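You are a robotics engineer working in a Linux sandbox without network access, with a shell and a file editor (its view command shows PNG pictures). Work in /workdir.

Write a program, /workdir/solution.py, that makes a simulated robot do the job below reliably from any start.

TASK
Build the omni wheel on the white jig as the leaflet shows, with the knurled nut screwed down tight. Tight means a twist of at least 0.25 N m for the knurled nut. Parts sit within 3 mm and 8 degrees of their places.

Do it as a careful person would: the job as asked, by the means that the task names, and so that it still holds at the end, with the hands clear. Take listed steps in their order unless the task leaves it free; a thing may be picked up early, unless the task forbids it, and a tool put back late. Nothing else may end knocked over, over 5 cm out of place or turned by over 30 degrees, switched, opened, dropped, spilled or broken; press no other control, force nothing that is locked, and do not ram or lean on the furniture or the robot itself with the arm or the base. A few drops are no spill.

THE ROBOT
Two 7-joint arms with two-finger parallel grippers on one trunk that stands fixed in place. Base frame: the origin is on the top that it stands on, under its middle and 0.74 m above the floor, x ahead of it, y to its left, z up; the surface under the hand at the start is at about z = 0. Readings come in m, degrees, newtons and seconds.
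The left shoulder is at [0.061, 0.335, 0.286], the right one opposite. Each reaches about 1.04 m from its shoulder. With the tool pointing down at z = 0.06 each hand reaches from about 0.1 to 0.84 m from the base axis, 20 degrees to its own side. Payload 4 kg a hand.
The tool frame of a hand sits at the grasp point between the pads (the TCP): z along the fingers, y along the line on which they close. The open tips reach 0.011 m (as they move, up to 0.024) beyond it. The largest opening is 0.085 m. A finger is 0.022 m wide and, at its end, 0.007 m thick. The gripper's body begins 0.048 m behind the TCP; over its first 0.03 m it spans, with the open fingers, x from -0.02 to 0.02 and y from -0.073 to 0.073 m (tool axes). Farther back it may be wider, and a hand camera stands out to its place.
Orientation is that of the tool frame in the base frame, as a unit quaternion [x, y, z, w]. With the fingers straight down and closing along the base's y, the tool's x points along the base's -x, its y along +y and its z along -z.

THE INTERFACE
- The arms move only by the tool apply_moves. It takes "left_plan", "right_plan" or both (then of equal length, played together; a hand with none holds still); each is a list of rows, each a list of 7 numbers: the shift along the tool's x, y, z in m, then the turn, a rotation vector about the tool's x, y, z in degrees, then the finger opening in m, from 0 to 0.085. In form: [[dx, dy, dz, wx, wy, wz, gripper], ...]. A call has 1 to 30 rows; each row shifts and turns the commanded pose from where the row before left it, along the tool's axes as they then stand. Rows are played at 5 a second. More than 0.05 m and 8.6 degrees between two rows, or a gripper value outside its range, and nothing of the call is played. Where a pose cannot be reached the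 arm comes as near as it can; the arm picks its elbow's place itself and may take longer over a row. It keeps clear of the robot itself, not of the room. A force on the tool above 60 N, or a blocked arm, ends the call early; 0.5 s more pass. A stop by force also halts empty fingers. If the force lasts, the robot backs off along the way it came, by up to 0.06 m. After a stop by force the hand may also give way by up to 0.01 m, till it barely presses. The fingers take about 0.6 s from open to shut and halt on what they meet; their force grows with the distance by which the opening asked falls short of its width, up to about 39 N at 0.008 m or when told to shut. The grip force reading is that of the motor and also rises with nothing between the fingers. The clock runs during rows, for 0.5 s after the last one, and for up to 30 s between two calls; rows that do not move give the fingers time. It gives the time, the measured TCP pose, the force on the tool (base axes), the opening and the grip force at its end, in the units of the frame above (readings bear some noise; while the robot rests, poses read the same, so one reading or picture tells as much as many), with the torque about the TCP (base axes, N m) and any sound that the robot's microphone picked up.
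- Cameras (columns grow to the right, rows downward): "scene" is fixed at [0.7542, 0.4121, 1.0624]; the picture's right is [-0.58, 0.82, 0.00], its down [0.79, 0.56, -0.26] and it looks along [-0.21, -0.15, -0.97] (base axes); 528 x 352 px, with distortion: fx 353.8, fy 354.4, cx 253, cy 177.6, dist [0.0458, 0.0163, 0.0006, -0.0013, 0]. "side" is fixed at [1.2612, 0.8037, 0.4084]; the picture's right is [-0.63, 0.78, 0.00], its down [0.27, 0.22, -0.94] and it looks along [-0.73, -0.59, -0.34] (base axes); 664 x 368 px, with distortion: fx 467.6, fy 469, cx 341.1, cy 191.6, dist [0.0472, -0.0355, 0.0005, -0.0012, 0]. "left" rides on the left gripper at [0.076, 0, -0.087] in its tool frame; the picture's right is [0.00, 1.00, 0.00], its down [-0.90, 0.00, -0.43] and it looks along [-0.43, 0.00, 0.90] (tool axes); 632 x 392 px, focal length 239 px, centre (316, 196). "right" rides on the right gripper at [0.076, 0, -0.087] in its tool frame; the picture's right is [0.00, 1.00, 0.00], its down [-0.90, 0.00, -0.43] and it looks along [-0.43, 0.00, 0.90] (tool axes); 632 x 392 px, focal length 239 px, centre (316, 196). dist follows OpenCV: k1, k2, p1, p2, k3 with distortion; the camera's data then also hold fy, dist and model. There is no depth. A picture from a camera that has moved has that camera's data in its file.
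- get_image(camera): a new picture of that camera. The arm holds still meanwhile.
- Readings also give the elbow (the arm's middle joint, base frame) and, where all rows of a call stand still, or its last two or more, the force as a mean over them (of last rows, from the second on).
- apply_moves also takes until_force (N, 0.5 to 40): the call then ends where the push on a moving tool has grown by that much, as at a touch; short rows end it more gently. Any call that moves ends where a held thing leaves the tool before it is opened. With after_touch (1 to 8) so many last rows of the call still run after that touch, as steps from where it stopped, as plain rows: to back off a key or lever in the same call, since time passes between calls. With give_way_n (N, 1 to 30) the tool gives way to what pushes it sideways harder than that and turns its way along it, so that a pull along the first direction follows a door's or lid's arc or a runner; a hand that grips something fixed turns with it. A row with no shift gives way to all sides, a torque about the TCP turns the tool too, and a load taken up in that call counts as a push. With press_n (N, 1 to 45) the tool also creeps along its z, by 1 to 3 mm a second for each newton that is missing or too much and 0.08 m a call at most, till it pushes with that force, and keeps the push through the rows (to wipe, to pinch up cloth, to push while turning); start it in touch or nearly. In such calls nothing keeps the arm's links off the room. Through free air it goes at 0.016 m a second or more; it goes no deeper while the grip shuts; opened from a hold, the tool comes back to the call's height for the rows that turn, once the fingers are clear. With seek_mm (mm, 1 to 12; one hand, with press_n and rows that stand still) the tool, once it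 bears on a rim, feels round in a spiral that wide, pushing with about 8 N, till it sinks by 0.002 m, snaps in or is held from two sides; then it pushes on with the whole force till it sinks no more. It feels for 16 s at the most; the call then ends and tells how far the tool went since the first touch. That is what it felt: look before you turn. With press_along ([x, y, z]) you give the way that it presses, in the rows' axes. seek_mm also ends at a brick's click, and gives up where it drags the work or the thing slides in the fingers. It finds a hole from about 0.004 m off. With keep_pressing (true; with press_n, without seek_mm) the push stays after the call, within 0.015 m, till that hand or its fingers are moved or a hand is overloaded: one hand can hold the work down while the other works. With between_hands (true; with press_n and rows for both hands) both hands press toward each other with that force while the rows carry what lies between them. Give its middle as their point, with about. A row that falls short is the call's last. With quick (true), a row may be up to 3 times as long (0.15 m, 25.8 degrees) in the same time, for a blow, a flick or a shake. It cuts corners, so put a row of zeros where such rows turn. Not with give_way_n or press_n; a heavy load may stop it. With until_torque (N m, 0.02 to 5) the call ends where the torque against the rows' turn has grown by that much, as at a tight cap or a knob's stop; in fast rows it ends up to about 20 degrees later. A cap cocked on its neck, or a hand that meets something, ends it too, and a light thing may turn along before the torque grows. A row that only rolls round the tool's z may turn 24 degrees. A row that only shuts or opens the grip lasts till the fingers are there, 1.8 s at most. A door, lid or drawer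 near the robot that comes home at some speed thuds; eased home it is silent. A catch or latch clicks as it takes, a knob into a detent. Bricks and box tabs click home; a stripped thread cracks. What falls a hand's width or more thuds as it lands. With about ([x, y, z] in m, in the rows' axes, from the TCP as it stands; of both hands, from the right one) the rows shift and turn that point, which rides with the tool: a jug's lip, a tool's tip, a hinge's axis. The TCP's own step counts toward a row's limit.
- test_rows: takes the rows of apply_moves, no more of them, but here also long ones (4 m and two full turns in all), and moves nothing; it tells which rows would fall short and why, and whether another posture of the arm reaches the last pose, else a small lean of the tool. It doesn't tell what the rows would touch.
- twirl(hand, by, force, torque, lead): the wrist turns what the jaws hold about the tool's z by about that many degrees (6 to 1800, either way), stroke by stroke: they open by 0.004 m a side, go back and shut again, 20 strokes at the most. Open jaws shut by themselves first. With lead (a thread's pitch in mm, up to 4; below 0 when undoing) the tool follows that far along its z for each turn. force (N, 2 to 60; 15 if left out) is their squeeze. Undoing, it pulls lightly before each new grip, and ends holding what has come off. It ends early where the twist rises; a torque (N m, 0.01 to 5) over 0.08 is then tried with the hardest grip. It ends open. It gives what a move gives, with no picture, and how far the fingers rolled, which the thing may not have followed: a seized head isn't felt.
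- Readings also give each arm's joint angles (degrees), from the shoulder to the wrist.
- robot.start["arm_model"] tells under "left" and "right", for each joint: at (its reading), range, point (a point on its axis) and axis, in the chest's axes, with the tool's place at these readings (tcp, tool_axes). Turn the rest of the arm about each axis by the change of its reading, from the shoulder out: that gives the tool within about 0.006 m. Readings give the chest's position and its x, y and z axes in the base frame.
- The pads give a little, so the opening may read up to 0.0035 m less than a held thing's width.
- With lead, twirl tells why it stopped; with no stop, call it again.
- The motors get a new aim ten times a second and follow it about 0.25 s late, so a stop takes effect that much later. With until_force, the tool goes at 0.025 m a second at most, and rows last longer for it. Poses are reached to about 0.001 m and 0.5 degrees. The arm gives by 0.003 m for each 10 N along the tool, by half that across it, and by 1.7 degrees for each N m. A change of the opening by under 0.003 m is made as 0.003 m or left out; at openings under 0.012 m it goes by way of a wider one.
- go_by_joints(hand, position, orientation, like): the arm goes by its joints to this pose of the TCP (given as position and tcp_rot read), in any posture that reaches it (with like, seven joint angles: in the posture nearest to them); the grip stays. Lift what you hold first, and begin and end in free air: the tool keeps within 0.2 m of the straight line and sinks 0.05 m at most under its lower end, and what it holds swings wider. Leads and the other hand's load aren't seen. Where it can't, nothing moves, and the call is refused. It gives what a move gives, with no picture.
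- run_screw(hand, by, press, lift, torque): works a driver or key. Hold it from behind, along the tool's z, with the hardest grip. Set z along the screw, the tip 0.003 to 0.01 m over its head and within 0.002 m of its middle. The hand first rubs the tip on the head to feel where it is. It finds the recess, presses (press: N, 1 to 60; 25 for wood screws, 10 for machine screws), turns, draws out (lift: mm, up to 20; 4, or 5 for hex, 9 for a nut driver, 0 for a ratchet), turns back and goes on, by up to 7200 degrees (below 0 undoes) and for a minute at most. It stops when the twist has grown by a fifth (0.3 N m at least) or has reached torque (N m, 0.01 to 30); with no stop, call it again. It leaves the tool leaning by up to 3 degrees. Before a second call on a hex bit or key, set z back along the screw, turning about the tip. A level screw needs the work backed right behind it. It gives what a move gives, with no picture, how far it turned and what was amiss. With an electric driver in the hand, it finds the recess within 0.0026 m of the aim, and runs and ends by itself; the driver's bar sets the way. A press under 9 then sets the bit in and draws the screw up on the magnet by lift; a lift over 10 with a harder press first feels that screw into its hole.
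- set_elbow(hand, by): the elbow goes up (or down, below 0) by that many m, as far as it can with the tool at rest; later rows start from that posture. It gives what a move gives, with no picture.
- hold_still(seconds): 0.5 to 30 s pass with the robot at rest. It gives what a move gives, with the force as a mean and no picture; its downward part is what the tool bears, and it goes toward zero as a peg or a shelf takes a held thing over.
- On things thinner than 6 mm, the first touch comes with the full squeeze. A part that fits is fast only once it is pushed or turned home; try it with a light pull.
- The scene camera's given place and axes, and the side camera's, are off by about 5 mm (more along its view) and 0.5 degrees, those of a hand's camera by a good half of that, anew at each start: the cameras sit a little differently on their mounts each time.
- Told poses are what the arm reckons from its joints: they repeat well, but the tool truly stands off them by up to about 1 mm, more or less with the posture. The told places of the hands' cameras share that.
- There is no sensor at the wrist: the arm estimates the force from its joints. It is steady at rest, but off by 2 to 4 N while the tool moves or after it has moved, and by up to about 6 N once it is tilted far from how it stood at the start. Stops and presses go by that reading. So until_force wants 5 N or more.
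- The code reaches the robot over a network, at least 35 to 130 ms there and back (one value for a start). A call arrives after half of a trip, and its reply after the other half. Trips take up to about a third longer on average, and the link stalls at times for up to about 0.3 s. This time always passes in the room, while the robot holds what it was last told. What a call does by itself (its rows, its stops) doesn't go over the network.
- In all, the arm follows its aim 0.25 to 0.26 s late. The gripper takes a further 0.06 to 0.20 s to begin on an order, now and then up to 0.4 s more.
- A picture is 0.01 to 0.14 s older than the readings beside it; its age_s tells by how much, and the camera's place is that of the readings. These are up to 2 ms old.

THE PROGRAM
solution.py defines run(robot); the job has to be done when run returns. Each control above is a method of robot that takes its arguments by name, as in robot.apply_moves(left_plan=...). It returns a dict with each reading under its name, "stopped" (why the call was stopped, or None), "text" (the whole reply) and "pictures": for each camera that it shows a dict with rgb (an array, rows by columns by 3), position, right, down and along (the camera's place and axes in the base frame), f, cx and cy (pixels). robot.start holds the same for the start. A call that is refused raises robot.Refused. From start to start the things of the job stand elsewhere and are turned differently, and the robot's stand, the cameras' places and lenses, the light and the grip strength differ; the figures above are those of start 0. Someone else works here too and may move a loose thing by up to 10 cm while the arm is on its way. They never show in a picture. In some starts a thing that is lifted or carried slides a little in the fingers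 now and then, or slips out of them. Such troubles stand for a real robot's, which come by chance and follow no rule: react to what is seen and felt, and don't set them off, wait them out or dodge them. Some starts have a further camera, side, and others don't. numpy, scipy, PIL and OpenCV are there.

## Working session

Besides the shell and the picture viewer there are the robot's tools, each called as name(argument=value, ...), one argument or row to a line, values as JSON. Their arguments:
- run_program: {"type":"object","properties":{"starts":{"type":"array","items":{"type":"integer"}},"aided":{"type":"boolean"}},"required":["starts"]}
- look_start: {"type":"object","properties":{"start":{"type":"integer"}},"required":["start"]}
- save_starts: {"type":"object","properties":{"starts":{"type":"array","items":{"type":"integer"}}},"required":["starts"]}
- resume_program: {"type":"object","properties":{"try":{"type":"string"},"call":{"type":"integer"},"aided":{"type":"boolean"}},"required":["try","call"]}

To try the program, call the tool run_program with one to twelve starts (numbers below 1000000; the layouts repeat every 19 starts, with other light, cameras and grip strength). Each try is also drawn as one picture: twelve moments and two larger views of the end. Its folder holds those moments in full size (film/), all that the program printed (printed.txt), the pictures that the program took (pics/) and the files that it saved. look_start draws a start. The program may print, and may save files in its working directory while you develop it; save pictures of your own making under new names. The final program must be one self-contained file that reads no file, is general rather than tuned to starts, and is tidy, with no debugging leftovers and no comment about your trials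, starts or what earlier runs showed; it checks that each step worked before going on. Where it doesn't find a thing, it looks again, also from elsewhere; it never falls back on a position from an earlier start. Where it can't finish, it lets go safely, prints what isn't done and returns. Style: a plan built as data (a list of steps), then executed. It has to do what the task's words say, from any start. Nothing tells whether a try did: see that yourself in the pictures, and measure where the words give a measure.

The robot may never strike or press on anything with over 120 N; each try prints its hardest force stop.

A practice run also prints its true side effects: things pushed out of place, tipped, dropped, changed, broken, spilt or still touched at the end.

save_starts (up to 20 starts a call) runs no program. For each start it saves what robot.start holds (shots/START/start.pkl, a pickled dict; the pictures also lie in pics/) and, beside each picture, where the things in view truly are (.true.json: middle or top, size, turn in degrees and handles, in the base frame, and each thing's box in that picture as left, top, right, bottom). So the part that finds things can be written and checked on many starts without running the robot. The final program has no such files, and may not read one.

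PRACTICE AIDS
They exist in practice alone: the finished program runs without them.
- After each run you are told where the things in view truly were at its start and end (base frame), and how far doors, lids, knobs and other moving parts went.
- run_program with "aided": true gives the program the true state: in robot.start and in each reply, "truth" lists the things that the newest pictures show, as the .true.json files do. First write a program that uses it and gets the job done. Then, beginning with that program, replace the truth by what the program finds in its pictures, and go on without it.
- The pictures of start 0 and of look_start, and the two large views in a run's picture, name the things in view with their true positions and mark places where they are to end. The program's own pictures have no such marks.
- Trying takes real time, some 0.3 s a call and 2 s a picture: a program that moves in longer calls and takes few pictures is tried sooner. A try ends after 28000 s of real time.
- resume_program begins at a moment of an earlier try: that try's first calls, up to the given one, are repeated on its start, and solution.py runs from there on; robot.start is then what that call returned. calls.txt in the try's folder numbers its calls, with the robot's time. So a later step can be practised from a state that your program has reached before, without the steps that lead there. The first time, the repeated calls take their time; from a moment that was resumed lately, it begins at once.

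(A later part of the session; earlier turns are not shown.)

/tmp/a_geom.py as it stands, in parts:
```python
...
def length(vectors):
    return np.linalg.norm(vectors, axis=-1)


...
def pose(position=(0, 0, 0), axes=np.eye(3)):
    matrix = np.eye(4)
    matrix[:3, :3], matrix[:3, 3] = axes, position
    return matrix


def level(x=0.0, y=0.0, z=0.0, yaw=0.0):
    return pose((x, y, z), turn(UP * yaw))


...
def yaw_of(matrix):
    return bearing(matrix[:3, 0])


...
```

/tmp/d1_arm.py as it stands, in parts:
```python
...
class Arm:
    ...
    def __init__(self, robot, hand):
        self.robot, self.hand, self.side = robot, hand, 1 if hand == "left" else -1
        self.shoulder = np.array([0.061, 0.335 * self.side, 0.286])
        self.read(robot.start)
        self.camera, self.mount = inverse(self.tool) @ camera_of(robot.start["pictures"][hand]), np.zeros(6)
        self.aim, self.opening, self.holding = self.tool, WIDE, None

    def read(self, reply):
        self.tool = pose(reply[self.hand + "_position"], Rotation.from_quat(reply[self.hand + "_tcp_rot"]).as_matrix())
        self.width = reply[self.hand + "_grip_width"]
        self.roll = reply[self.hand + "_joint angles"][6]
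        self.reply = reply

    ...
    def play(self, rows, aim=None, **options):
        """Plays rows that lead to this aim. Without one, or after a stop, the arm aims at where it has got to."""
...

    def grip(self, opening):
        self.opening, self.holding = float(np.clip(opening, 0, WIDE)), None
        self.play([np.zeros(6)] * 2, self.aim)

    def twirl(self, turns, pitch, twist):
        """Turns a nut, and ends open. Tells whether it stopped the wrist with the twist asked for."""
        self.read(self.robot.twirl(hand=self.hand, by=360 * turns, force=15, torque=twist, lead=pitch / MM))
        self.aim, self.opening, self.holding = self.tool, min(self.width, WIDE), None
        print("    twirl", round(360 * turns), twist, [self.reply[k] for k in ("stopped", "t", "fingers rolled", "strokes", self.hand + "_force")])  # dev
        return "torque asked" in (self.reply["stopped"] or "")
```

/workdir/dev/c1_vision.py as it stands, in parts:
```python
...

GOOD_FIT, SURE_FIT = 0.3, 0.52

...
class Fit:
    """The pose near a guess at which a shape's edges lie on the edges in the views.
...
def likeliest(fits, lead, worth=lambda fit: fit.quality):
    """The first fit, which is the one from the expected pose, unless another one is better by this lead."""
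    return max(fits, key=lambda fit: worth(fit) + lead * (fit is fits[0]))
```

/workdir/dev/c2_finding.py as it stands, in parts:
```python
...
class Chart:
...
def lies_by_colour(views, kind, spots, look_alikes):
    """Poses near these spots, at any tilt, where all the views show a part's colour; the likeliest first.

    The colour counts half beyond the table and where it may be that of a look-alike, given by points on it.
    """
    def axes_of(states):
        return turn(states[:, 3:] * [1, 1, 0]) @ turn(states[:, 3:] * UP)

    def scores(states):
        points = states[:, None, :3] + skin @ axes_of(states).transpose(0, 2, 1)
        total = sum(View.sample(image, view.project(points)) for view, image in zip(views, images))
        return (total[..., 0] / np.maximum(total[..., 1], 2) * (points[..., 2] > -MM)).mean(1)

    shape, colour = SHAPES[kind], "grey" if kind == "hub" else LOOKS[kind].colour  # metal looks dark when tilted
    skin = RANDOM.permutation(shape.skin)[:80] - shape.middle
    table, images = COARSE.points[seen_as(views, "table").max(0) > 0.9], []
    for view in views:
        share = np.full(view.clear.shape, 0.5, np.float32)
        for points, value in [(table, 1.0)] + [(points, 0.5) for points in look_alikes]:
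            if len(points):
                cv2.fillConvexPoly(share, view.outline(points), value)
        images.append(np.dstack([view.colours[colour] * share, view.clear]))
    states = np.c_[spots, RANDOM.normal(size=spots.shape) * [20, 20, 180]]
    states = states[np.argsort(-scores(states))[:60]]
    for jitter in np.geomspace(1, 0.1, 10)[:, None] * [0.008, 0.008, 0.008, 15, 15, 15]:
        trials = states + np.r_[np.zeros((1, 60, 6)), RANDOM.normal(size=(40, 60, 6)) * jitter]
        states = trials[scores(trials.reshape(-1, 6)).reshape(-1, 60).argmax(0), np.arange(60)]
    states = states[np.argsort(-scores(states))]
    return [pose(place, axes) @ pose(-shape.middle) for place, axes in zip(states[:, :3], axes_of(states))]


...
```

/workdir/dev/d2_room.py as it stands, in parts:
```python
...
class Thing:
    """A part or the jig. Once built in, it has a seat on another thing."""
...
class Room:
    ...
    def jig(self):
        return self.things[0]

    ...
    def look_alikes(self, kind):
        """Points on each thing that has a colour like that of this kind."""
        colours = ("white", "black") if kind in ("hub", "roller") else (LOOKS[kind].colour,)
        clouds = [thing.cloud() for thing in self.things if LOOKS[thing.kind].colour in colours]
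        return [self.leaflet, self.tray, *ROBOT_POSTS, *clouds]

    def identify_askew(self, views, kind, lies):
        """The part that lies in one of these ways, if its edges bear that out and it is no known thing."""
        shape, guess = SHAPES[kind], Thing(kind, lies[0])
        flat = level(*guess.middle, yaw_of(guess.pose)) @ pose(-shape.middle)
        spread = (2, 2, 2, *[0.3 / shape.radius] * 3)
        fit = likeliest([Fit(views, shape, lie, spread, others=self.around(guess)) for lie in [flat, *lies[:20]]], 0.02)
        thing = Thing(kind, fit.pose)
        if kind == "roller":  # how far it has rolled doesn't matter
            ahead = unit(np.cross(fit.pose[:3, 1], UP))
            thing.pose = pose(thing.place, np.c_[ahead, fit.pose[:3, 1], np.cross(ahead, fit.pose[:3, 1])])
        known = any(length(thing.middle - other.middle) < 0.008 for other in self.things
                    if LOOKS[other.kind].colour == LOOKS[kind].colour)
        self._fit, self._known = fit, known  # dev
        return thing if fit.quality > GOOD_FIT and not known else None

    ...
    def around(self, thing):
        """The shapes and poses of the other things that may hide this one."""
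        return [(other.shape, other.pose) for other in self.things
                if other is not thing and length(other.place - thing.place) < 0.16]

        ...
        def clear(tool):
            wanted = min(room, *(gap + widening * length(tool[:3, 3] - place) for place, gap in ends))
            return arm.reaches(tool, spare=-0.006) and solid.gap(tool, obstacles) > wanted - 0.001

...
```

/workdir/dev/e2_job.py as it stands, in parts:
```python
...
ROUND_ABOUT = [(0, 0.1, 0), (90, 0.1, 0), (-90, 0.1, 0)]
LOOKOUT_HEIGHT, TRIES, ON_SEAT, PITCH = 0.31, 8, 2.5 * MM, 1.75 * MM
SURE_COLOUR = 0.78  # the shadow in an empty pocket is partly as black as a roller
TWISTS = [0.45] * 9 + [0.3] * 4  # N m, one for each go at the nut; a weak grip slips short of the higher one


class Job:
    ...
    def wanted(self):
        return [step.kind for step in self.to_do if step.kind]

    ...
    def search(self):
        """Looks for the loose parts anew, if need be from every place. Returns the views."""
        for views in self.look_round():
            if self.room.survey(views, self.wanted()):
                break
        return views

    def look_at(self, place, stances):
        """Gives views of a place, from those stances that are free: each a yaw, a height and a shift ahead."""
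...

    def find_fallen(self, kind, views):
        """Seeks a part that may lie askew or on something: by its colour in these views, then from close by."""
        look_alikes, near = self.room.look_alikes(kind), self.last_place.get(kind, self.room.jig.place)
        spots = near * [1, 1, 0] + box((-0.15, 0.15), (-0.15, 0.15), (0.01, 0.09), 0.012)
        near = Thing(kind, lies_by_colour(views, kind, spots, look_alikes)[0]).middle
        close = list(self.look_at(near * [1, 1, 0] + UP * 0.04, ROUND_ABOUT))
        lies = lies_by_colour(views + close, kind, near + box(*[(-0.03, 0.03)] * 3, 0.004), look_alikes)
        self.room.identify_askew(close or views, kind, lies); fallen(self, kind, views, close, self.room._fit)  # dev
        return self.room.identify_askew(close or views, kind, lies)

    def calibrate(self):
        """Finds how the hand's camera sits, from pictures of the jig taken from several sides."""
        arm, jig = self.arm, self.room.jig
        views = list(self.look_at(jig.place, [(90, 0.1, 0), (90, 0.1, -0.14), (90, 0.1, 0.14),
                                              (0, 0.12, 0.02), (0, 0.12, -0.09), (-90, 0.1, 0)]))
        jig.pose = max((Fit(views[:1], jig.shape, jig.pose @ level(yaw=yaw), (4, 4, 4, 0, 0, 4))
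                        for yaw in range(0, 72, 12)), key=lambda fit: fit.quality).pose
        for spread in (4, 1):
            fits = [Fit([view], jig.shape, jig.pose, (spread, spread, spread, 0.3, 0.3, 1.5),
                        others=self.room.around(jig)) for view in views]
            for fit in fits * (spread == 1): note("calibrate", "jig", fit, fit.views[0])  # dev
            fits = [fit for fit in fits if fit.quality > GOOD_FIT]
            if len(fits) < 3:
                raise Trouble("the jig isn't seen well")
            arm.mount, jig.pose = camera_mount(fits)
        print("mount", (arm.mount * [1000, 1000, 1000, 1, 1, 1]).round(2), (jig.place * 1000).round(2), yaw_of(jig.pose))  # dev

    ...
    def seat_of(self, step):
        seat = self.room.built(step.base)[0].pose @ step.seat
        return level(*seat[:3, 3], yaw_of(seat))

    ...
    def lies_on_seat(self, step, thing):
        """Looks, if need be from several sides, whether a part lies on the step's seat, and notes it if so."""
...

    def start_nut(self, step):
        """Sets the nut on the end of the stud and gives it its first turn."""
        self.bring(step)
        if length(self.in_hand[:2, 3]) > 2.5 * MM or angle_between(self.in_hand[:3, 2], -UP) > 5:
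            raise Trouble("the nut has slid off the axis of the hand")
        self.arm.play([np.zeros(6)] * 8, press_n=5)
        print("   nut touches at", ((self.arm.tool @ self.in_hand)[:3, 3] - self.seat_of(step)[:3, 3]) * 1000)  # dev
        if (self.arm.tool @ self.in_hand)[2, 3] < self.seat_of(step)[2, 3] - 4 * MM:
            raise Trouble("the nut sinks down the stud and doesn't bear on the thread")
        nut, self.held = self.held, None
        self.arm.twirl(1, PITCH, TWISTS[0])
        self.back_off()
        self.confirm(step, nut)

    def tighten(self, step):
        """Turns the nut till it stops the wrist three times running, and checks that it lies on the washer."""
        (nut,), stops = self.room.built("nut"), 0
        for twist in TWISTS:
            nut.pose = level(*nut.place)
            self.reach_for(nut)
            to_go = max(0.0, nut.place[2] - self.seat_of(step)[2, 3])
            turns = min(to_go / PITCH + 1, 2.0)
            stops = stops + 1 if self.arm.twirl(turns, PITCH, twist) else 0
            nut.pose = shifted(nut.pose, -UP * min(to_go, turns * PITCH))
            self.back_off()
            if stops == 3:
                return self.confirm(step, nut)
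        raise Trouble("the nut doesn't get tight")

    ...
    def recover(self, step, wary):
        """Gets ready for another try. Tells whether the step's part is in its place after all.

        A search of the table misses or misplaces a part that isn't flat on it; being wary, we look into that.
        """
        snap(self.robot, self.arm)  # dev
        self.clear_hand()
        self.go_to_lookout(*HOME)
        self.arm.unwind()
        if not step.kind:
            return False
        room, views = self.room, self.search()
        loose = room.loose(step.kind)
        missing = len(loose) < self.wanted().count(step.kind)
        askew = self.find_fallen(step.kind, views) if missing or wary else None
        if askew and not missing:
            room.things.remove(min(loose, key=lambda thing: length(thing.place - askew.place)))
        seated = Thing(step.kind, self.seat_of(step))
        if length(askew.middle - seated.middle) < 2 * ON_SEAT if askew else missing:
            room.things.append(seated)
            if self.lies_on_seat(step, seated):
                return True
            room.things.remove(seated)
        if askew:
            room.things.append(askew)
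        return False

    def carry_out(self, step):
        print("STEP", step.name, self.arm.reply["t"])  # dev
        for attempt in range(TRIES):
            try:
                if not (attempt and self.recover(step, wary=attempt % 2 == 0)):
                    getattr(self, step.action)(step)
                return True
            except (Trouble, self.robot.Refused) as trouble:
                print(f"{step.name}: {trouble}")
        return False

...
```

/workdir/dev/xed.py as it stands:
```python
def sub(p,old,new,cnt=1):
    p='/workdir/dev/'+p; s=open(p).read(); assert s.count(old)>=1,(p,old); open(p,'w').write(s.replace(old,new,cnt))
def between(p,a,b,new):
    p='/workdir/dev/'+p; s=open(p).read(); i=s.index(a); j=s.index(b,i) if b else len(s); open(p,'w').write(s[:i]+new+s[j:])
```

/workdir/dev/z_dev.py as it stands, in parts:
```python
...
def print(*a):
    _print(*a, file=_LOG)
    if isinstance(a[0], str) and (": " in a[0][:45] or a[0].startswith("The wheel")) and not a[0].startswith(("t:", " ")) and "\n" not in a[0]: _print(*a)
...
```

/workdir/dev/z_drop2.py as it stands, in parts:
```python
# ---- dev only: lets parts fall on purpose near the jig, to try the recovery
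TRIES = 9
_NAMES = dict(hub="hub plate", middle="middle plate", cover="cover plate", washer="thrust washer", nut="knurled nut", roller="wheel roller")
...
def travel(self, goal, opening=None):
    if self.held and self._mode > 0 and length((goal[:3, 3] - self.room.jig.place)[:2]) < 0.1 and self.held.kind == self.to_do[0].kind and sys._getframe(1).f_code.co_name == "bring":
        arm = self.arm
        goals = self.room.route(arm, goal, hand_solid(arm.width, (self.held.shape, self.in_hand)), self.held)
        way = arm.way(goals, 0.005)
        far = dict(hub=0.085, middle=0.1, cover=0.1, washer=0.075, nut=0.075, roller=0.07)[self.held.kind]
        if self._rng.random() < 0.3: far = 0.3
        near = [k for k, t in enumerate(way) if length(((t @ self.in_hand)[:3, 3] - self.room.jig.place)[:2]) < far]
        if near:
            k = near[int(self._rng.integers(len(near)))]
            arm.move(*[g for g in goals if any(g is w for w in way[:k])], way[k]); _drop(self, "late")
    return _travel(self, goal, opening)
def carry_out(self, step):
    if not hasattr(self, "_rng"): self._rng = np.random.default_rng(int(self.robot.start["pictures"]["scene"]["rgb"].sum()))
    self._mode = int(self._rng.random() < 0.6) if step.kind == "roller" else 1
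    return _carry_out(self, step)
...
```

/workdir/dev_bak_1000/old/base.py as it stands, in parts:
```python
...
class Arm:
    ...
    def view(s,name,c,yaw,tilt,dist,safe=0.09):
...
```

```bash
cd /workdir; cat > /tmp/e.py <<'E'
from xed import *
sub('d2_room.py','''("white", "black") if kind in ("hub", "roller") else''','''("white", "black") if kind == "hub" else''')
sub('c2_finding.py','''share = np.full(view.clear.shape, 0.5, np.float32)''','''share = np.full(view.clear.shape, 0.25, np.float32)''')
sub('c2_finding.py','''The colour counts half beyond the table and where it may be that of a look-alike, given by points on it.''','''The colour counts less beyond the table and where it may be that of a look-alike, given by points on it.''')
sub('d1_arm.py','''        self.aim, self.opening, self.holding = self.tool, WIDE, None
''','''        self.aim, self.opening, self.holding, self.strength = self.tool, WIDE, None, 0.0
''')
between('d1_arm.py','    def grip(self','        print("    twirl"','''    def grip(self, opening):
        self.opening, self.holding = float(np.clip(opening, 0, WIDE)), None
        self.play([np.zeros(6)] * 2, self.aim)
        if self.opening == 0:
            self.strength = self.reply[self.hand + "_grip_force"]

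    def twirl(self, turns, pitch, twist):
        """Turns a nut, and ends open. Tells whether it stopped the wrist with the twist asked for."""
        self.read(self.robot.twirl(hand=self.hand, by=360 * turns, force=15, torque=twist, lead=pitch / MM))
        self.aim, self.opening, self.holding = self.tool, min(self.width, WIDE), None
''')
sub('e2_job.py','''TWISTS = [0.45] * 9 + [0.3] * 4  # N m, one for each go at the nut; a weak grip slips short of the higher one
''','''TWISTS, TWIST_HELD = (0.3, 0.45), 0.014  # N m to ask for, at least and at most, and N m held by each N of the grip
''')
sub('e2_job.py','''        self.arm.twirl(1, PITCH, TWISTS[0])
''','''        self.turn_nut(1)
''')
sub('e2_job.py','''    def start_nut(self, step):''','''    def turn_nut(self, turns):
        """Asks for no more twist than the grip holds, since fingers that slip round the nut may upset the wheel."""
        return self.arm.twirl(turns, PITCH, float(np.clip(TWIST_HELD * self.arm.strength, *TWISTS)))

    def start_nut(self, step):''')
sub('e2_job.py','''        for twist in TWISTS:
''','''        for _ in range(12):
''')
sub('e2_job.py','''self.arm.twirl(turns, PITCH, twist)''','''self.turn_nut(turns)''')
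E
cd dev; PYTHONPATH=. python3 /tmp/e.py; cd ..; export OMP_NUM_THREADS=1 OPENBLAS_NUM_THREADS=1; time python3 dev/t47.py run=052 k=roller v=1 | grep -v "^BAD 7     \(13\|15\|16\|18\|19\|2\)"
```

```text
BAD 1011  054 roller  e1   95 e 104.9 tilt  56/ 90 q 0.74 known True (0.546, 0.231, 0.028) t 3.2
BAD 1011  065 roller  e1  100 e 106.7 tilt  16/ 90 q 0.74 known True (0.49, 0.25, 0.028) t 3.4
BAD 1011  076 roller  e1   96 e 107.8 tilt  11/ 90 q 0.61 known True (0.49, 0.25, 0.028) t 3.1
BAD 1011  087 roller  e1   93 e 106.7 tilt  24/ 90 q 0.71 known True (0.49, 0.25, 0.028) t 3.4
BAD 104   036 roller  e1    3 e  6.9 tilt  75/ 90 q 0.44 known False (0.49, 0.25, 0.028) t 4.7
ok  104   050 roller  e1    1 e  1.4 tilt   0/ 90 q 0.76 known False (0.454, 0.202, 0.028) t 5.1
ok  104   063 roller  e1    4 e  0.5 tilt  20/ 71 q 0.68 known False (0.489, 0.154, 0.035) t 5.6
ok  104   109 roller  e1    1 e  1.3 tilt   0/ 90 q 0.67 known False (0.52, 0.154, 0.053) t 5.5
ok  109   037 roller  e1   11 e  0.4 tilt  25/ 67 q 0.58 known False (0.55, 0.234, 0.034) t 3.1
BAD 12    039 roller  e1    6 e  4.6 tilt  39/ 90 q 0.43 known False (0.505, 0.202, 0.028) t 4.8
ok  12    059 roller  e1    2 e  3.5 tilt   4/ 94 q 0.64 known False (0.567, 0.169, 0.043) t 5.0
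ok  12    077 roller  e1    5 e  2.9 tilt   3/ 94 q 0.67 known False (0.566, 0.168, 0.043) t 5.4
ok  12    095 roller  e1    4 e  2.8 tilt   3/ 94 q 0.65 known False (0.566, 0.169, 0.043) t 5.3
ok  12    113 roller  e1    6 e  3.1 tilt   3/ 94 q 0.66 known False (0.566, 0.169, 0.043) t 5.0
ok  13    034 roller  e1    6 e  0.6 tilt   0/ 90 q 0.67 known False (0.546, 0.232, 0.028) t 4.3
BAD 13    057 roller  e1    7 e  0.8 tilt   9/ 90 q 0.62 known True (0.546, 0.232, 0.028) t 3.0
BAD 13    081 roller  e1    1 e  0.8 tilt   3/ 90 q 0.62 known True (0.369, 0.254, 0.017) t 3.1
BAD 13    104 roller  e1  132 e 134.7 tilt   5/ 90 q 0.02 known False (0.156, 0.259, 0.018) t 1.9
ok  13    121 roller  e1    7 e  4.2 tilt   0/ 90 q 0.34 known False (0.556, 0.202, 0.053) t 5.5
ok  2     041 roller  e1    2 e  0.5 tilt   1/ 90 q 0.70 known False (0.49, 0.251, 0.028) t 5.4
ok  2     054 roller  e1    5 e  1.1 tilt   1/ 90 q 0.68 known False (0.455, 0.203, 0.028) t 4.3
ok  2     070 roller  e1    4 e  0.8 tilt   0/ 90 q 0.47 known False (0.546, 0.171, 0.028) t 4.4
ok  2     107 roller  e1    3 e  0.8 tilt  13/ 77 q 0.61 known False (0.457, 0.232, 0.063) t 3.5
ok  2     124 roller  e1    1 e  0.5 tilt  19/109 q 0.55 known False (0.466, 0.173, 0.06) t 4.9
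ok  2     141 roller  e1    0 e  0.7 tilt   0/ 90 q 0.53 known False (0.501, 0.155, 0.068) t 4.9
BAD 2     152 roller  e1   95 e 93.9 tilt  14/ 90 q 0.12 known False (0.201, 0.263, 0.017) t 1.9
BAD 2     160 roller  e1   92 e 95.1 tilt  63/ 90 q 0.13 known False (0.199, 0.254, 0.017) t 1.9
BAD 2     168 roller  e1   96 e 95.7 tilt  70/ 90 q 0.12 known False (0.198, 0.255, 0.017) t 1.9
BAD 2     176 roller  e1   98 e 89.0 tilt  32/ 90 q 0.12 known False (0.197, 0.253, 0.017) t 1.7
ok  3     046 roller  e1    5 e  1.1 tilt   1/ 90 q 0.71 known False (0.454, -0.231, 0.028) t 5.5
ok  3     078 roller  e1    3 e  0.9 tilt  22/ 69 q 0.57 known False (0.538, -0.175, 0.061) t 3.6
ok  3     095 roller  e1    2 e  1.1 tilt   0/ 90 q 0.56 known False (0.481, -0.158, 0.058) t 6.3
ok  3     110 roller  e1    6 e  0.7 tilt   7/ 83 q 0.61 known False (0.446, -0.201, 0.055) t 6.0
ok  3     126 roller  e1    3 e  1.1 tilt   0/ 90 q 0.60 known False (0.536, -0.232, 0.053) t 6.7
BAD 7     092 roller  e1   10 e  2.4 tilt  90/ 90 q 0.62 known True (0.793, -0.259, 0.018) t 2.2
ok  7     117 roller  e1    2 e  0.6 tilt   0/ 90 q 0.62 known False (0.505, -0.244, 0.068) t 4.5
44 cases 22 bad
real	1m37.849s
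user	2m59.344s
sys	0m4.968s
```

```bash
cd /workdir; cat > /tmp/e.py <<'E'
from xed import *
between('d2_room.py','    def identify_askew','        thing = Thing(kind, fit.pose)','''    def identify_askew(self, views, kind, lies):
        """The part that lies in one of these ways, if its edges bear that out and it is no known thing."""
        shape, guess = SHAPES[kind], Thing(kind, lies[0])
        flat = level(*guess.middle, yaw_of(guess.pose)) @ pose(-shape.middle)
        spread = (2, 2, 2, *[0.3 / shape.radius] * 3)
        fit = likeliest([Fit(views, shape, lie, spread, others=self.around(guess)) for lie in [flat, *lies]], 0.02)
''')
sub('d2_room.py','thing if fit.quality > GOOD_FIT and not known','thing if fit.quality > FAIR_FIT and not known')
sub('c1_vision.py','GOOD_FIT, SURE_FIT = 0.3, 0.52','GOOD_FIT, FAIR_FIT, SURE_FIT = 0.3, 0.4, 0.52')
sub('c2_finding.py','''    states = states[np.argsort(-scores(states))]
''','''    states = states[np.argsort(-scores(states))[:20]]
''')
between('e2_job.py','    def find_fallen','    def calibrate','''    def find_fallen(self, kind, seat, views):
        """Seeks a part that may lie askew or on something: by its colour in these views, then from close by."""
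        look_alikes, near = self.room.look_alikes(kind), self.last_place.get(kind, self.room.jig.place)
        spots = near * [1, 1, 0] + box((-0.15, 0.15), (-0.15, 0.15), (0.01, 0.09), 0.012)
        near = Thing(kind, lies_by_colour(views, kind, spots, look_alikes)[0]).middle
        close = list(self.look_at(near * [1, 1, 0] + UP * 0.04, ROUND_ABOUT))
        lies = lies_by_colour(views + close, kind, near + box(*[(-0.03, 0.03)] * 3, 0.004), look_alikes)
        found = self.room.identify_askew(close or views, kind, lies + [seat]); fallen(self, kind, views, close, self.room._fit); return found  # dev
        return self.room.identify_askew(close or views, kind, lies + [seat])

''')
between('e2_job.py','        room, views = self.room, self.search()','    def carry_out','''        room, views, seated = self.room, self.search(), Thing(step.kind, self.seat_of(step))
        loose = room.loose(step.kind)
        missing = len(loose) < self.wanted().count(step.kind)
        fallen = self.find_fallen(step.kind, seated.pose, views) if missing or wary else None
        if fallen and not missing:
            room.things.remove(min(loose, key=lambda thing: length(thing.place - fallen.place)))
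        may_be_seated = length(fallen.middle - seated.middle) < 2 * ON_SEAT if fallen else missing
        if may_be_seated:
            room.things.append(seated)
            if self.lies_on_seat(step, seated):
                return True
            room.things.remove(seated)
        if fallen:
            room.things.append(fallen)
        return False

''')
sub('e2_job.py','''        A search of the table misses or misplaces a part that isn't flat on it; being wary, we look into that.
''','''        A search of the table misses or misplaces a part that isn't flat on it, so a wary try doesn't rely on it.
''')
sub('z_drop2.py','''int(self._rng.random() < 0.6) if step.kind == "roller" else 1''','''int(self._rng.random() < 0.1) if step.kind == "roller" else 2''')
sub('z_drop2.py','TRIES = 9','TRIES = 10')
sub('z_drop2.py','.sum()))','.sum()) + 1)')
sub('z_drop2.py','if self._rng.random() < 0.3: far = 0.3','if self._rng.random() < 0.35: far = 0.3')
E
cd dev; PYTHONPATH=. python3 /tmp/e.py; sh build.sh z_dev.py z_drop2.py; cd ..
```

```text
(no output)
```

run_program(
  starts=[714,1011,3,7,12,104,408,2],
  aided=true,
)

```text
start 714: the program ran to its end; ended at 1852 s after 803 calls; force stops 0; side effects: none; picture: runs/057_start714/film.png
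truly, at the start (base frame, m): hub plate middle [0.625, 0.295, 0.031], turned 40.0 degrees; middle plate middle [0.725, 0.096, 0.013], turned 173.0 degrees; cover plate middle [0.85, 0.252, 0.004], turned -96.0 degrees; thrust washer middle [0.979, 0.174, 0.004], turned -42.0 degrees; wheel roller middle [0.365, 0.259, 0.018], turned 180.0 degrees; wheel roller middle [0.312, 0.259, 0.018], turned 180.0 degrees; wheel roller middle [0.261, 0.259, 0.018], turned 180.0 degrees; wheel roller middle [0.208, 0.259, 0.018], turned 180.0 degrees; wheel roller middle [0.156, 0.259, 0.018], turned 180.0 degrees; wheel roller middle [0.365, 0.175, 0.018], turned 180.0 degrees; wheel roller middle [0.312, 0.175, 0.018], turned 180.0 degrees; wheel roller middle [0.261, 0.175, 0.018], turned 180.0 degrees; wheel roller middle [0.208, 0.175, 0.018], turned 180.0 degrees; wheel roller middle [0.156, 0.175, 0.018], turned 180.0 degrees; knurled nut middle [0.974, 0.335, 0.007], turned -178.0 degrees; leaflet middle [0.472, -0.179, 0.133], turned -176.0 degrees
truly, at the end (base frame, m): hub plate middle [0.504, 0.201, 0.051], turned 37.0 degrees; middle plate middle [0.505, 0.202, 0.044], turned -107.0 degrees; cover plate middle [0.85, 0.252, 0.004], turned -96.0 degrees; thrust washer middle [0.979, 0.174, 0.004], turned -42.0 degrees; wheel roller middle [0.489, 0.249, 0.028], turned 109.0 degrees; wheel roller middle [0.49, 0.154, 0.028], turned -107.0 degrees; wheel roller middle [0.52, 0.25, 0.053], turned -107.0 degrees; wheel roller middle [0.465, 0.172, 0.053], turned 37.0 degrees; wheel roller middle [0.517, 0.234, 0.07], turned -99.0 degrees; wheel roller middle [0.546, 0.232, 0.028], turned -143.0 degrees; wheel roller middle [0.455, 0.201, 0.028], turned -180.0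 degrees; wheel roller middle [0.546, 0.173, 0.028], turned 145.0 degrees; wheel roller middle [0.464, 0.23, 0.053], turned -35.0 degrees; wheel roller middle [0.522, 0.155, 0.053], turned -71.0 degrees; knurled nut middle [0.974, 0.335, 0.007], turned -178.0 degrees; leaflet middle [0.472, -0.179, 0.133], turned -176.0 degrees
hub plate on the jig: the part slipped out of the fingers
hub plate on the jig: the part slipped out of the fingers
roller 5 in the hub plate: the part slipped out of the fingers
roller 5 in the hub plate: the roller can't be reached
middle plate on the hub: the part slipped out of the fingers
middle plate on the hub: the part slipped out of the fingers
roller 5 in the middle plate: the part slipped out of the fingers
roller 5 in the middle plate: the fingers didn't close on the roller
roller 5 in the middle plate: no roller is found that can be taken
roller 5 in the middle plate: no roller is found that can be taken
roller 5 in the middle plate: no roller is found that can be taken
roller 5 in the middle plate: no roller is found that can be taken
roller 5 in the middle plate: no roller is found that can be taken
roller 5 in the middle plate: no roller is found that can be taken
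roller 5 in the middle plate: no roller is found that can be taken
roller 5 in the middle plate: no roller is found that can be taken
Not done: roller 5 in the middle plate; cover plate on the middle plate; washer on the stud; nut started on the stud; nut screwed down tight.

start 1011: the program ran to its end; ended at 568 s after 323 calls; force stops 0; side effects: om roller6 is still touched; picture: runs/057_start1011/film.png
truly, at the start (base frame, m): hub plate middle [0.503, 0.341, 0.031], turned 59.0 degrees; middle plate middle [0.725, 0.113, 0.013], turned 28.0 degrees; cover plate middle [0.915, 0.222, 0.004], turned -118.0 degrees; thrust washer middle [0.576, 0.137, 0.004], turned 31.0 degrees; wheel roller middle [0.365, 0.259, 0.018], turned 180.0 degrees; wheel roller middle [0.312, 0.259, 0.018], turned 180.0 degrees; wheel roller middle [0.261, 0.259, 0.018], turned 180.0 degrees; wheel roller middle [0.208, 0.259, 0.018], turned 180.0 degrees; wheel roller middle [0.156, 0.259, 0.018], turned 180.0 degrees; wheel roller middle [0.365, 0.175, 0.018], turned 180.0 degrees; wheel roller middle [0.312, 0.175, 0.018], turned 180.0 degrees; wheel roller middle [0.261, 0.175, 0.018], turned 180.0 degrees; wheel roller middle [0.208, 0.175, 0.018], turned 180.0 degrees; wheel roller middle [0.156, 0.175, 0.018], turned 180.0 degrees; knurled nut middle [0.649, 0.298, 0.007], turned 40.0 degrees; leaflet middle [0.547, -0.131, 0.133], turned -170.0 degrees
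truly, at the end (base frame, m): hub plate middle [0.514, 0.204, 0.057], turned 44.0 degrees; middle plate middle [0.725, 0.113, 0.013], turned 28.0 degrees; cover plate middle [0.915, 0.222, 0.004], turned -118.0 degrees; thrust washer middle [0.576, 0.137, 0.004], turned 31.0 degrees; wheel roller middle [0.459, 0.315, 0.011], turned -62.0 degrees; wheel roller middle [0.312, 0.259, 0.018], turned 180.0 degrees; wheel roller middle [0.261, 0.259, 0.018], turned 180.0 degrees; wheel roller middle [0.208, 0.259, 0.018], turned 180.0 degrees; wheel roller middle [0.156, 0.259, 0.018], turned 180.0 degrees; wheel roller middle [0.543, 0.237, 0.02], turned -130.0 degrees; wheel roller middle [0.446, 0.31, 0.034], turned -65.0 degrees; wheel roller middle [0.261, 0.175, 0.018], turned 180.0 degrees; wheel roller middle [0.208, 0.175, 0.018], turned 180.0 degrees; wheel roller middle [0.156, 0.175, 0.018], turned 180.0 degrees; knurled nut middle [0.649, 0.298, 0.007], turned 40.0 degrees; leaflet middle [0.547, -0.131, 0.133], turned -170.0 degrees
hub plate on the jig: the part slipped out of the fingers
hub plate on the jig: no hub is found that can be taken
hub plate on the jig: the part slipped out of the fingers
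roller 2 in the hub plate: the part slipped out of the fingers
roller 2 in the hub plate: the hand didn't get where it was sent
roller 2 in the hub plate: the hub isn't seen
roller 2 in the hub plate: the hand didn't get where it was sent
roller 2 in the hub plate: the hand didn't get where it was sent
roller 2 in the hub plate: the hand didn't get where it was sent
roller 2 in the hub plate: the hand didn't get where it was sent
roller 2 in the hub plate: the hand didn't get where it was sent
roller 2 in the hub plate: the hand didn't get where it was sent
roller 2 in the hub plate: the hand didn't get where it was sent
withdrawing: the hand didn't get where it was sent
withdrawing: the hand didn't get where it was sent
withdrawing: the hand didn't get where it was sent
withdrawing: the hand didn't get where it was sent
withdrawing: the hand didn't get where it was sent
withdrawing: the hand didn't get where it was sent
withdrawing: the hand didn't get where it was sent
withdrawing: the hand didn't get where it was sent
withdrawing: the hand didn't get where it was sent
withdrawing: the hand didn't get where it was sent
Not done: roller 2 in the hub plate; roller 3 in the hub plate; roller 4 in the hub plate; roller 5 in the hub plate; middle plate on the hub; roller 1 in the middle plate; roller 2 in the middle plate; roller 3 in the middle plate; roller 4 in the middle plate; roller 5 in the middle plate; cover plate on the middle plate; washer on the stud; nut started on the stud; nut screwed down tight.

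start 3: the program ran to its end; ended at 1919 s after 1034 calls; force stops 0; side effects: none; picture: runs/057_start3/film.png
truly, at the start (base frame, m): hub plate middle [0.237, -0.143, 0.031], turned 112.0 degrees; middle plate middle [0.488, -0.077, 0.013], turned -155.0 degrees; cover plate middle [0.252, -0.309, 0.004], turned -82.0 degrees; thrust washer middle [0.461, -0.293, 0.004], turned 56.0 degrees; wheel roller middle [0.636, -0.259, 0.018], turned 0.0 degrees; wheel roller middle [0.688, -0.259, 0.018], turned 0.0 degrees; wheel roller middle [0.74, -0.259, 0.018], turned 0.0 degrees; wheel roller middle [0.792, -0.259, 0.018], turned 0.0 degrees; wheel roller middle [0.844, -0.259, 0.018], turned 0.0 degrees; wheel roller middle [0.636, -0.175, 0.018], turned 0.0 degrees; wheel roller middle [0.688, -0.175, 0.018], turned 0.0 degrees; wheel roller middle [0.74, -0.175, 0.018], turned 0.0 degrees; wheel roller middle [0.792, -0.175, 0.018], turned 0.0 degrees; wheel roller middle [0.844, -0.175, 0.018], turned 0.0 degrees; knurled nut middle [0.077, -0.169, 0.007], turned -2.0 degrees; leaflet middle [0.514, 0.158, 0.133], turned -1.0 degrees
truly, at the end (base frame, m): hub plate middle [0.496, -0.203, 0.051], turned 144.0 degrees; middle plate middle [0.495, -0.202, 0.044], turned -144.0 degrees; cover plate middle [0.496, -0.204, 0.06], turned -72.0 degrees; thrust washer middle [0.495, -0.202, 0.068], turned 58.0 degrees; wheel roller middle [0.51, -0.154, 0.028], turned 72.0 degrees; wheel roller middle [0.454, -0.231, 0.028], turned -144.0 degrees; wheel roller middle [0.536, -0.173, 0.053], turned 36.0 degrees; wheel roller middle [0.445, -0.202, 0.053], turned 0.0 degrees; wheel roller middle [0.535, -0.232, 0.053], turned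 144.0 degrees; wheel roller middle [0.545, -0.202, 0.028], turned 0.0 degrees; wheel roller middle [0.454, -0.172, 0.028], turned 144.0 degrees; wheel roller middle [0.51, -0.25, 0.028], turned 108.0 degrees; wheel roller middle [0.48, -0.154, 0.053], turned -72.0 degrees; wheel roller middle [0.479, -0.25, 0.053], turned -108.0 degrees; knurled nut middle [0.495, -0.202, 0.079], turned 92.0 degrees; leaflet middle [0.514, 0.158, 0.133], turned -1.0 degrees
hub plate on the jig: the part slipped out of the fingers
hub plate on the jig: the part slipped out of the fingers
roller 2 in the hub plate: the part slipped out of the fingers
roller 2 in the hub plate: the fingers didn't close on the roller
middle plate on the hub: the part slipped out of the fingers
middle plate on the hub: the part slipped out of the fingers
roller 2 in the middle plate: the part slipped out of the fingers
cover plate on the middle plate: the part slipped out of the fingers
cover plate on the middle plate: the part slipped out of the fingers
cover plate on the middle plate: no cover is found that can be taken
cover plate on the middle plate: no cover is found that can be taken
cover plate on the middle plate: no cover is found that can be taken
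washer on the stud: the part slipped out of the fingers
washer on the stud: the part slipped out of the fingers
nut started on the stud: the part slipped out of the fingers
nut started on the stud: the part slipped out of the fingers
The wheel is built and its nut is tight.

start 7: the program ran to its end; ended at 1528 s after 861 calls; force stops 0; side effects: none; picture: runs/057_start7/film.png
truly, at the start (base frame, m): hub plate middle [0.413, -0.312, 0.031], turned -61.0 degrees; middle plate middle [0.416, -0.117, 0.013], turned 86.0 degrees; cover plate middle [0.006, -0.162, 0.004], turned -140.0 degrees; thrust washer middle [0.215, -0.333, 0.004], turned -114.0 degrees; wheel roller middle [0.636, -0.259, 0.018], turned 0.0 degrees; wheel roller middle [0.689, -0.259, 0.018], turned 0.0 degrees; wheel roller middle [0.74, -0.259, 0.018], turned 0.0 degrees; wheel roller middle [0.793, -0.259, 0.018], turned 0.0 degrees; wheel roller middle [0.845, -0.259, 0.018], turned 0.0 degrees; wheel roller middle [0.636, -0.175, 0.018], turned 0.0 degrees; wheel roller middle [0.689, -0.175, 0.018], turned 0.0 degrees; wheel roller middle [0.74, -0.175, 0.018], turned 0.0 degrees; wheel roller middle [0.793, -0.175, 0.018], turned 0.0 degrees; wheel roller middle [0.845, -0.175, 0.018], turned 0.0 degrees; knurled nut middle [0.16, -0.074, 0.007], turned -54.0 degrees; leaflet middle [0.463, 0.094, 0.133], turned -2.0 degrees
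truly, at the end (base frame, m): hub plate middle [0.494, -0.2, 0.051], turned -72.0 degrees; middle plate middle [0.495, -0.202, 0.044], turned -1.0 degrees; cover plate middle [0.493, -0.201, 0.06], turned 144.0 degrees; thrust washer middle [0.495, -0.201, 0.068], turned -173.0 degrees; wheel roller middle [0.511, -0.154, 0.028], turned -108.0 degrees; wheel roller middle [0.454, -0.231, 0.028], turned -145.0 degrees; wheel roller middle [0.536, -0.173, 0.053], turned 35.0 degrees; wheel roller middle [0.445, -0.201, 0.053], turned -1.0 degrees; wheel roller middle [0.536, -0.232, 0.053], turned 143.0 degrees; wheel roller middle [0.546, -0.202, 0.028], turned 0.0 degrees; wheel roller middle [0.455, -0.172, 0.028], turned -36.0 degrees; wheel roller middle [0.51, -0.25, 0.028], turned 107.0 degrees; wheel roller middle [0.48, -0.154, 0.053], turned -72.0 degrees; wheel roller middle [0.479, -0.249, 0.053], turned -109.0 degrees; knurled nut middle [0.495, -0.202, 0.079], turned 62.0 degrees; leaflet middle [0.463, 0.094, 0.133], turned -2.0 degrees
hub plate on the jig: the part slipped out of the fingers
hub plate on the jig: the part slipped out of the fingers
middle plate on the hub: the part slipped out of the fingers
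middle plate on the hub: the part slipped out of the fingers
cover plate on the middle plate: the part slipped out of the fingers
cover plate on the middle plate: the part slipped out of the fingers
washer on the stud: the part slipped out of the fingers
washer on the stud: the part slipped out of the fingers
nut started on the stud: the part slipped out of the fingers
nut started on the stud: the part slipped out of the fingers
The wheel is built and its nut is tight.

start 12: the program ran to its end; ended at 1620 s after 892 calls; force stops 0; side effects: none; picture: runs/057_start12/film.png
truly, at the start (base frame, m): hub plate middle [0.607, 0.298, 0.031], turned 103.0 degrees; middle plate middle [0.694, 0.077, 0.013], turned 145.0 degrees; cover plate middle [0.878, 0.244, 0.004], turned 11.0 degrees; thrust washer middle [1.0, 0.28, 0.004], turned -118.0 degrees; wheel roller middle [0.415, 0.259, 0.018], turned 180.0 degrees; wheel roller middle [0.362, 0.259, 0.018], turned 180.0 degrees; wheel roller middle [0.311, 0.259, 0.018], turned 180.0 degrees; wheel roller middle [0.258, 0.259, 0.018], turned 180.0 degrees; wheel roller middle [0.206, 0.259, 0.018], turned 180.0 degrees; wheel roller middle [0.415, 0.175, 0.018], turned 180.0 degrees; wheel roller middle [0.362, 0.175, 0.018], turned 180.0 degrees; wheel roller middle [0.311, 0.175, 0.018], turned 180.0 degrees; wheel roller middle [0.258, 0.175, 0.018], turned 180.0 degrees; wheel roller middle [0.206, 0.175, 0.018], turned 180.0 degrees; knurled nut middle [0.764, 0.219, 0.007], turned -83.0 degrees; leaflet middle [0.466, -0.166, 0.133], turned 172.0 degrees
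truly, at the end (base frame, m): hub plate middle [0.556, 0.2, 0.051], turned 107.0 degrees; middle plate middle [0.555, 0.202, 0.044], turned 107.0 degrees; cover plate middle [0.556, 0.2, 0.06], turned -37.0 degrees; thrust washer middle [0.555, 0.201, 0.068], turned -105.0 degrees; wheel roller middle [0.54, 0.25, 0.028], turned -73.0 degrees; wheel roller middle [0.539, 0.154, 0.028], turned 71.0 degrees; wheel roller middle [0.571, 0.249, 0.053], turned -109.0 degrees; wheel roller middle [0.514, 0.173, 0.053], turned -145.0 degrees; wheel roller middle [0.605, 0.201, 0.053], turned 179.0 degrees; wheel roller middle [0.596, 0.231, 0.028], turned -145.0 degrees; wheel roller middle [0.504, 0.203, 0.028], turned 179.0 degrees; wheel roller middle [0.595, 0.172, 0.028], turned 143.0 degrees; wheel roller middle [0.515, 0.232, 0.053], turned -37.0 degrees; wheel roller middle [0.57, 0.154, 0.053], turned -73.0 degrees; knurled nut middle [0.555, 0.202, 0.079], turned 66.0 degrees; leaflet middle [0.466, -0.166, 0.133], turned 172.0 degrees
hub plate on the jig: the hub isn't where it was
hub plate on the jig: the part slipped out of the fingers
hub plate on the jig: the part slipped out of the fingers
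middle plate on the hub: the part slipped out of the fingers
middle plate on the hub: the part slipped out of the fingers
cover plate on the middle plate: the part slipped out of the fingers
cover plate on the middle plate: the part slipped out of the fingers
washer on the stud: the part slipped out of the fingers
washer on the stud: the part slipped out of the fingers
nut started on the stud: the part slipped out of the fingers
nut started on the stud: the part slipped out of the fingers
The wheel is built and its nut is tight.

start 104: the program ran to its end; ended at 1561 s after 855 calls; force stops 0; side effects: none; picture: runs/057_start104/film.png
truly, at the start (base frame, m): hub plate middle [0.552, 0.298, 0.031], turned 125.0 degrees; middle plate middle [0.554, 0.104, 0.013], turned 144.0 degrees; cover plate middle [0.881, 0.071, 0.004], turned -172.0 degrees; thrust washer middle [0.715, 0.081, 0.004], turned -119.0 degrees; wheel roller middle [0.365, 0.259, 0.018], turned 180.0 degrees; wheel roller middle [0.312, 0.259, 0.018], turned 180.0 degrees; wheel roller middle [0.261, 0.259, 0.018], turned 180.0 degrees; wheel roller middle [0.208, 0.259, 0.018], turned 180.0 degrees; wheel roller middle [0.156, 0.259, 0.018], turned 180.0 degrees; wheel roller middle [0.365, 0.175, 0.018], turned 180.0 degrees; wheel roller middle [0.312, 0.175, 0.018], turned 180.0 degrees; wheel roller middle [0.261, 0.175, 0.018], turned 180.0 degrees; wheel roller middle [0.208, 0.175, 0.018], turned 180.0 degrees; wheel roller middle [0.156, 0.175, 0.018], turned 180.0 degrees; knurled nut middle [0.975, 0.208, 0.007], turned 95.0 degrees; leaflet middle [0.525, -0.152, 0.133], turned -171.0 degrees
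truly, at the end (base frame, m): hub plate middle [0.506, 0.2, 0.051], turned 109.0 degrees; middle plate middle [0.505, 0.202, 0.044], turned -179.0 degrees; cover plate middle [0.503, 0.202, 0.06], turned -179.0 degrees; thrust washer middle [0.505, 0.202, 0.068], turned -122.0 degrees; wheel roller middle [0.489, 0.249, 0.028], turned 109.0 degrees; wheel roller middle [0.49, 0.154, 0.028], turned -107.0 degrees; wheel roller middle [0.52, 0.25, 0.053], turned -107.0 degrees; wheel roller middle [0.465, 0.172, 0.053], turned 37.0 degrees; wheel roller middle [0.556, 0.202, 0.053], turned -179.0 degrees; wheel roller middle [0.545, 0.232, 0.028], turned -144.0 degrees; wheel roller middle [0.455, 0.201, 0.028], turned -179.0 degrees; wheel roller middle [0.546, 0.173, 0.028], turned 145.0 degrees; wheel roller middle [0.465, 0.231, 0.053], turned -35.0 degrees; wheel roller middle [0.521, 0.154, 0.053], turned -71.0 degrees; knurled nut middle [0.505, 0.202, 0.079], turned -152.0 degrees; leaflet middle [0.525, -0.152, 0.133], turned -171.0 degrees
hub plate on the jig: the part slipped out of the fingers
hub plate on the jig: the part slipped out of the fingers
middle plate on the hub: the part slipped out of the fingers
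middle plate on the hub: the middle isn't where it was
middle plate on the hub: the part slipped out of the fingers
cover plate on the middle plate: the part slipped out of the fingers
cover plate on the middle plate: the part slipped out of the fingers
washer on the stud: the part slipped out of the fingers
washer on the stud: the part slipped out of the fingers
nut started on the stud: the part slipped out of the fingers
nut started on the stud: the part slipped out of the fingers
The wheel is built and its nut is tight.

start 408: the program ran to its end; ended at 1765 s after 913 calls; force stops 0; side effects: none; picture: runs/057_start408/film.png
truly, at the start (base frame, m): hub plate middle [0.552, 0.298, 0.031], turned 125.0 degrees; middle plate middle [0.554, 0.104, 0.013], turned 144.0 degrees; cover plate middle [0.881, 0.071, 0.004], turned -172.0 degrees; thrust washer middle [0.715, 0.081, 0.004], turned -119.0 degrees; wheel roller middle [0.365, 0.259, 0.018], turned 180.0 degrees; wheel roller middle [0.312, 0.259, 0.018], turned 180.0 degrees; wheel roller middle [0.261, 0.259, 0.018], turned 180.0 degrees; wheel roller middle [0.208, 0.259, 0.018], turned 180.0 degrees; wheel roller middle [0.156, 0.259, 0.018], turned 180.0 degrees; wheel roller middle [0.365, 0.175, 0.018], turned 180.0 degrees; wheel roller middle [0.312, 0.175, 0.018], turned 180.0 degrees; wheel roller middle [0.261, 0.175, 0.018], turned 180.0 degrees; wheel roller middle [0.208, 0.175, 0.018], turned 180.0 degrees; wheel roller middle [0.156, 0.175, 0.018], turned 180.0 degrees; knurled nut middle [0.975, 0.208, 0.007], turned 95.0 degrees; leaflet middle [0.525, -0.152, 0.133], turned -171.0 degrees
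truly, at the end (base frame, m): hub plate middle [0.506, 0.2, 0.051], turned 105.0 degrees; middle plate middle [0.505, 0.202, 0.044], turned 177.0 degrees; cover plate middle [0.506, 0.203, 0.06], turned 33.0 degrees; thrust washer middle [0.505, 0.201, 0.068], turned -126.0 degrees; wheel roller middle [0.492, 0.25, 0.028], turned -75.0 degrees; wheel roller middle [0.487, 0.155, 0.028], turned -111.0 degrees; wheel roller middle [0.523, 0.249, 0.053], turned -111.0 degrees; wheel roller middle [0.463, 0.174, 0.053], turned 33.0 degrees; wheel roller middle [0.555, 0.199, 0.053], turned 177.0 degrees; wheel roller middle [0.547, 0.229, 0.028], turned 33.0 degrees; wheel roller middle [0.455, 0.204, 0.028], turned 177.0 degrees; wheel roller middle [0.545, 0.171, 0.028], turned 141.0 degrees; wheel roller middle [0.466, 0.233, 0.053], turned 141.0 degrees; wheel roller middle [0.518, 0.153, 0.053], turned -75.0 degrees; knurled nut middle [0.505, 0.202, 0.079], turned -121.0 degrees; leaflet middle [0.525, -0.152, 0.133], turned -171.0 degrees
hub plate on the jig: the part slipped out of the fingers
hub plate on the jig: the part slipped out of the fingers
middle plate on the hub: the part slipped out of the fingers
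middle plate on the hub: the part slipped out of the fingers
cover plate on the middle plate: the part slipped out of the fingers
cover plate on the middle plate: the part slipped out of the fingers
washer on the stud: the part slipped out of the fingers
washer on the stud: the part slipped out of the fingers
nut started on the stud: the part slipped out of the fingers
nut started on the stud: the part slipped out of the fingers
nut started on the stud: the part slipped out of the fingers
The wheel is built and its nut is tight.

start 2: the program ran to its end; ended at 2015 s after 1134 calls; force stops 0; side effects: none; picture: runs/057_start2/film.png
truly, at the start (base frame, m): hub plate middle [0.646, 0.263, 0.031], turned -103.0 degrees; middle plate middle [0.521, 0.053, 0.013], turned -45.0 degrees; cover plate middle [0.964, 0.194, 0.004], turned -64.0 degrees; thrust washer middle [0.757, 0.035, 0.004], turned -76.0 degrees; wheel roller middle [0.365, 0.259, 0.018], turned 180.0 degrees; wheel roller middle [0.312, 0.259, 0.018], turned 180.0 degrees; wheel roller middle [0.261, 0.259, 0.018], turned 180.0 degrees; wheel roller middle [0.208, 0.259, 0.018], turned 180.0 degrees; wheel roller middle [0.156, 0.259, 0.018], turned 180.0 degrees; wheel roller middle [0.365, 0.175, 0.018], turned 180.0 degrees; wheel roller middle [0.312, 0.175, 0.018], turned 180.0 degrees; wheel roller middle [0.261, 0.175, 0.018], turned 180.0 degrees; wheel roller middle [0.208, 0.175, 0.018], turned 180.0 degrees; wheel roller middle [0.156, 0.175, 0.018], turned 180.0 degrees; knurled nut middle [0.904, 0.069, 0.007], turned 93.0 degrees; leaflet middle [0.478, -0.182, 0.133], turned -172.0 degrees
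truly, at the end (base frame, m): hub plate middle [0.504, 0.203, 0.051], turned -37.0 degrees; middle plate middle [0.505, 0.202, 0.044], turned -38.0 degrees; cover plate middle [0.507, 0.201, 0.06], turned -38.0 degrees; thrust washer middle [0.505, 0.202, 0.068], turned -50.0 degrees; wheel roller middle [0.49, 0.25, 0.028], turned 108.0 degrees; wheel roller middle [0.489, 0.154, 0.028], turned 71.0 degrees; wheel roller middle [0.522, 0.249, 0.053], turned -109.0 degrees; wheel roller middle [0.463, 0.174, 0.053], turned 34.0 degrees; wheel roller middle [0.555, 0.201, 0.053], turned 178.0 degrees; wheel roller middle [0.546, 0.231, 0.028], turned 35.0 degrees; wheel roller middle [0.455, 0.203, 0.028], turned 179.0 degrees; wheel roller middle [0.546, 0.172, 0.028], turned 143.0 degrees; wheel roller middle [0.465, 0.233, 0.053], turned -37.0 degrees; wheel roller middle [0.519, 0.154, 0.053], turned -73.0 degrees; knurled nut middle [0.505, 0.202, 0.079], turned 126.0 degrees; leaflet middle [0.478, -0.182, 0.133], turned -172.0 degrees
hub plate on the jig: the part slipped out of the fingers
hub plate on the jig: the part slipped out of the fingers
middle plate on the hub: the part slipped out of the fingers
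middle plate on the hub: the part slipped out of the fingers
roller 4 in the middle plate: the part slipped out of the fingers
cover plate on the middle plate: the part slipped out of the fingers
cover plate on the middle plate: the part slipped out of the fingers
cover plate on the middle plate: there is no free way
washer on the stud: the part slipped out of the fingers
washer on the stud: the washer isn't where it was
washer on the stud: the part slipped out of the fingers
nut started on the stud: the part slipped out of the fingers
nut started on the stud: the part slipped out of the fingers
nut started on the stud: the hub isn't seen
nut started on the stud: the hub isn't seen
nut started on the stud: the hub isn't seen
nut started on the stud: the hub isn't seen
nut started on the stud: the hub isn't seen
nut started on the stud: the part slipped out of the fingers
The wheel is built and its nut is tight.
```

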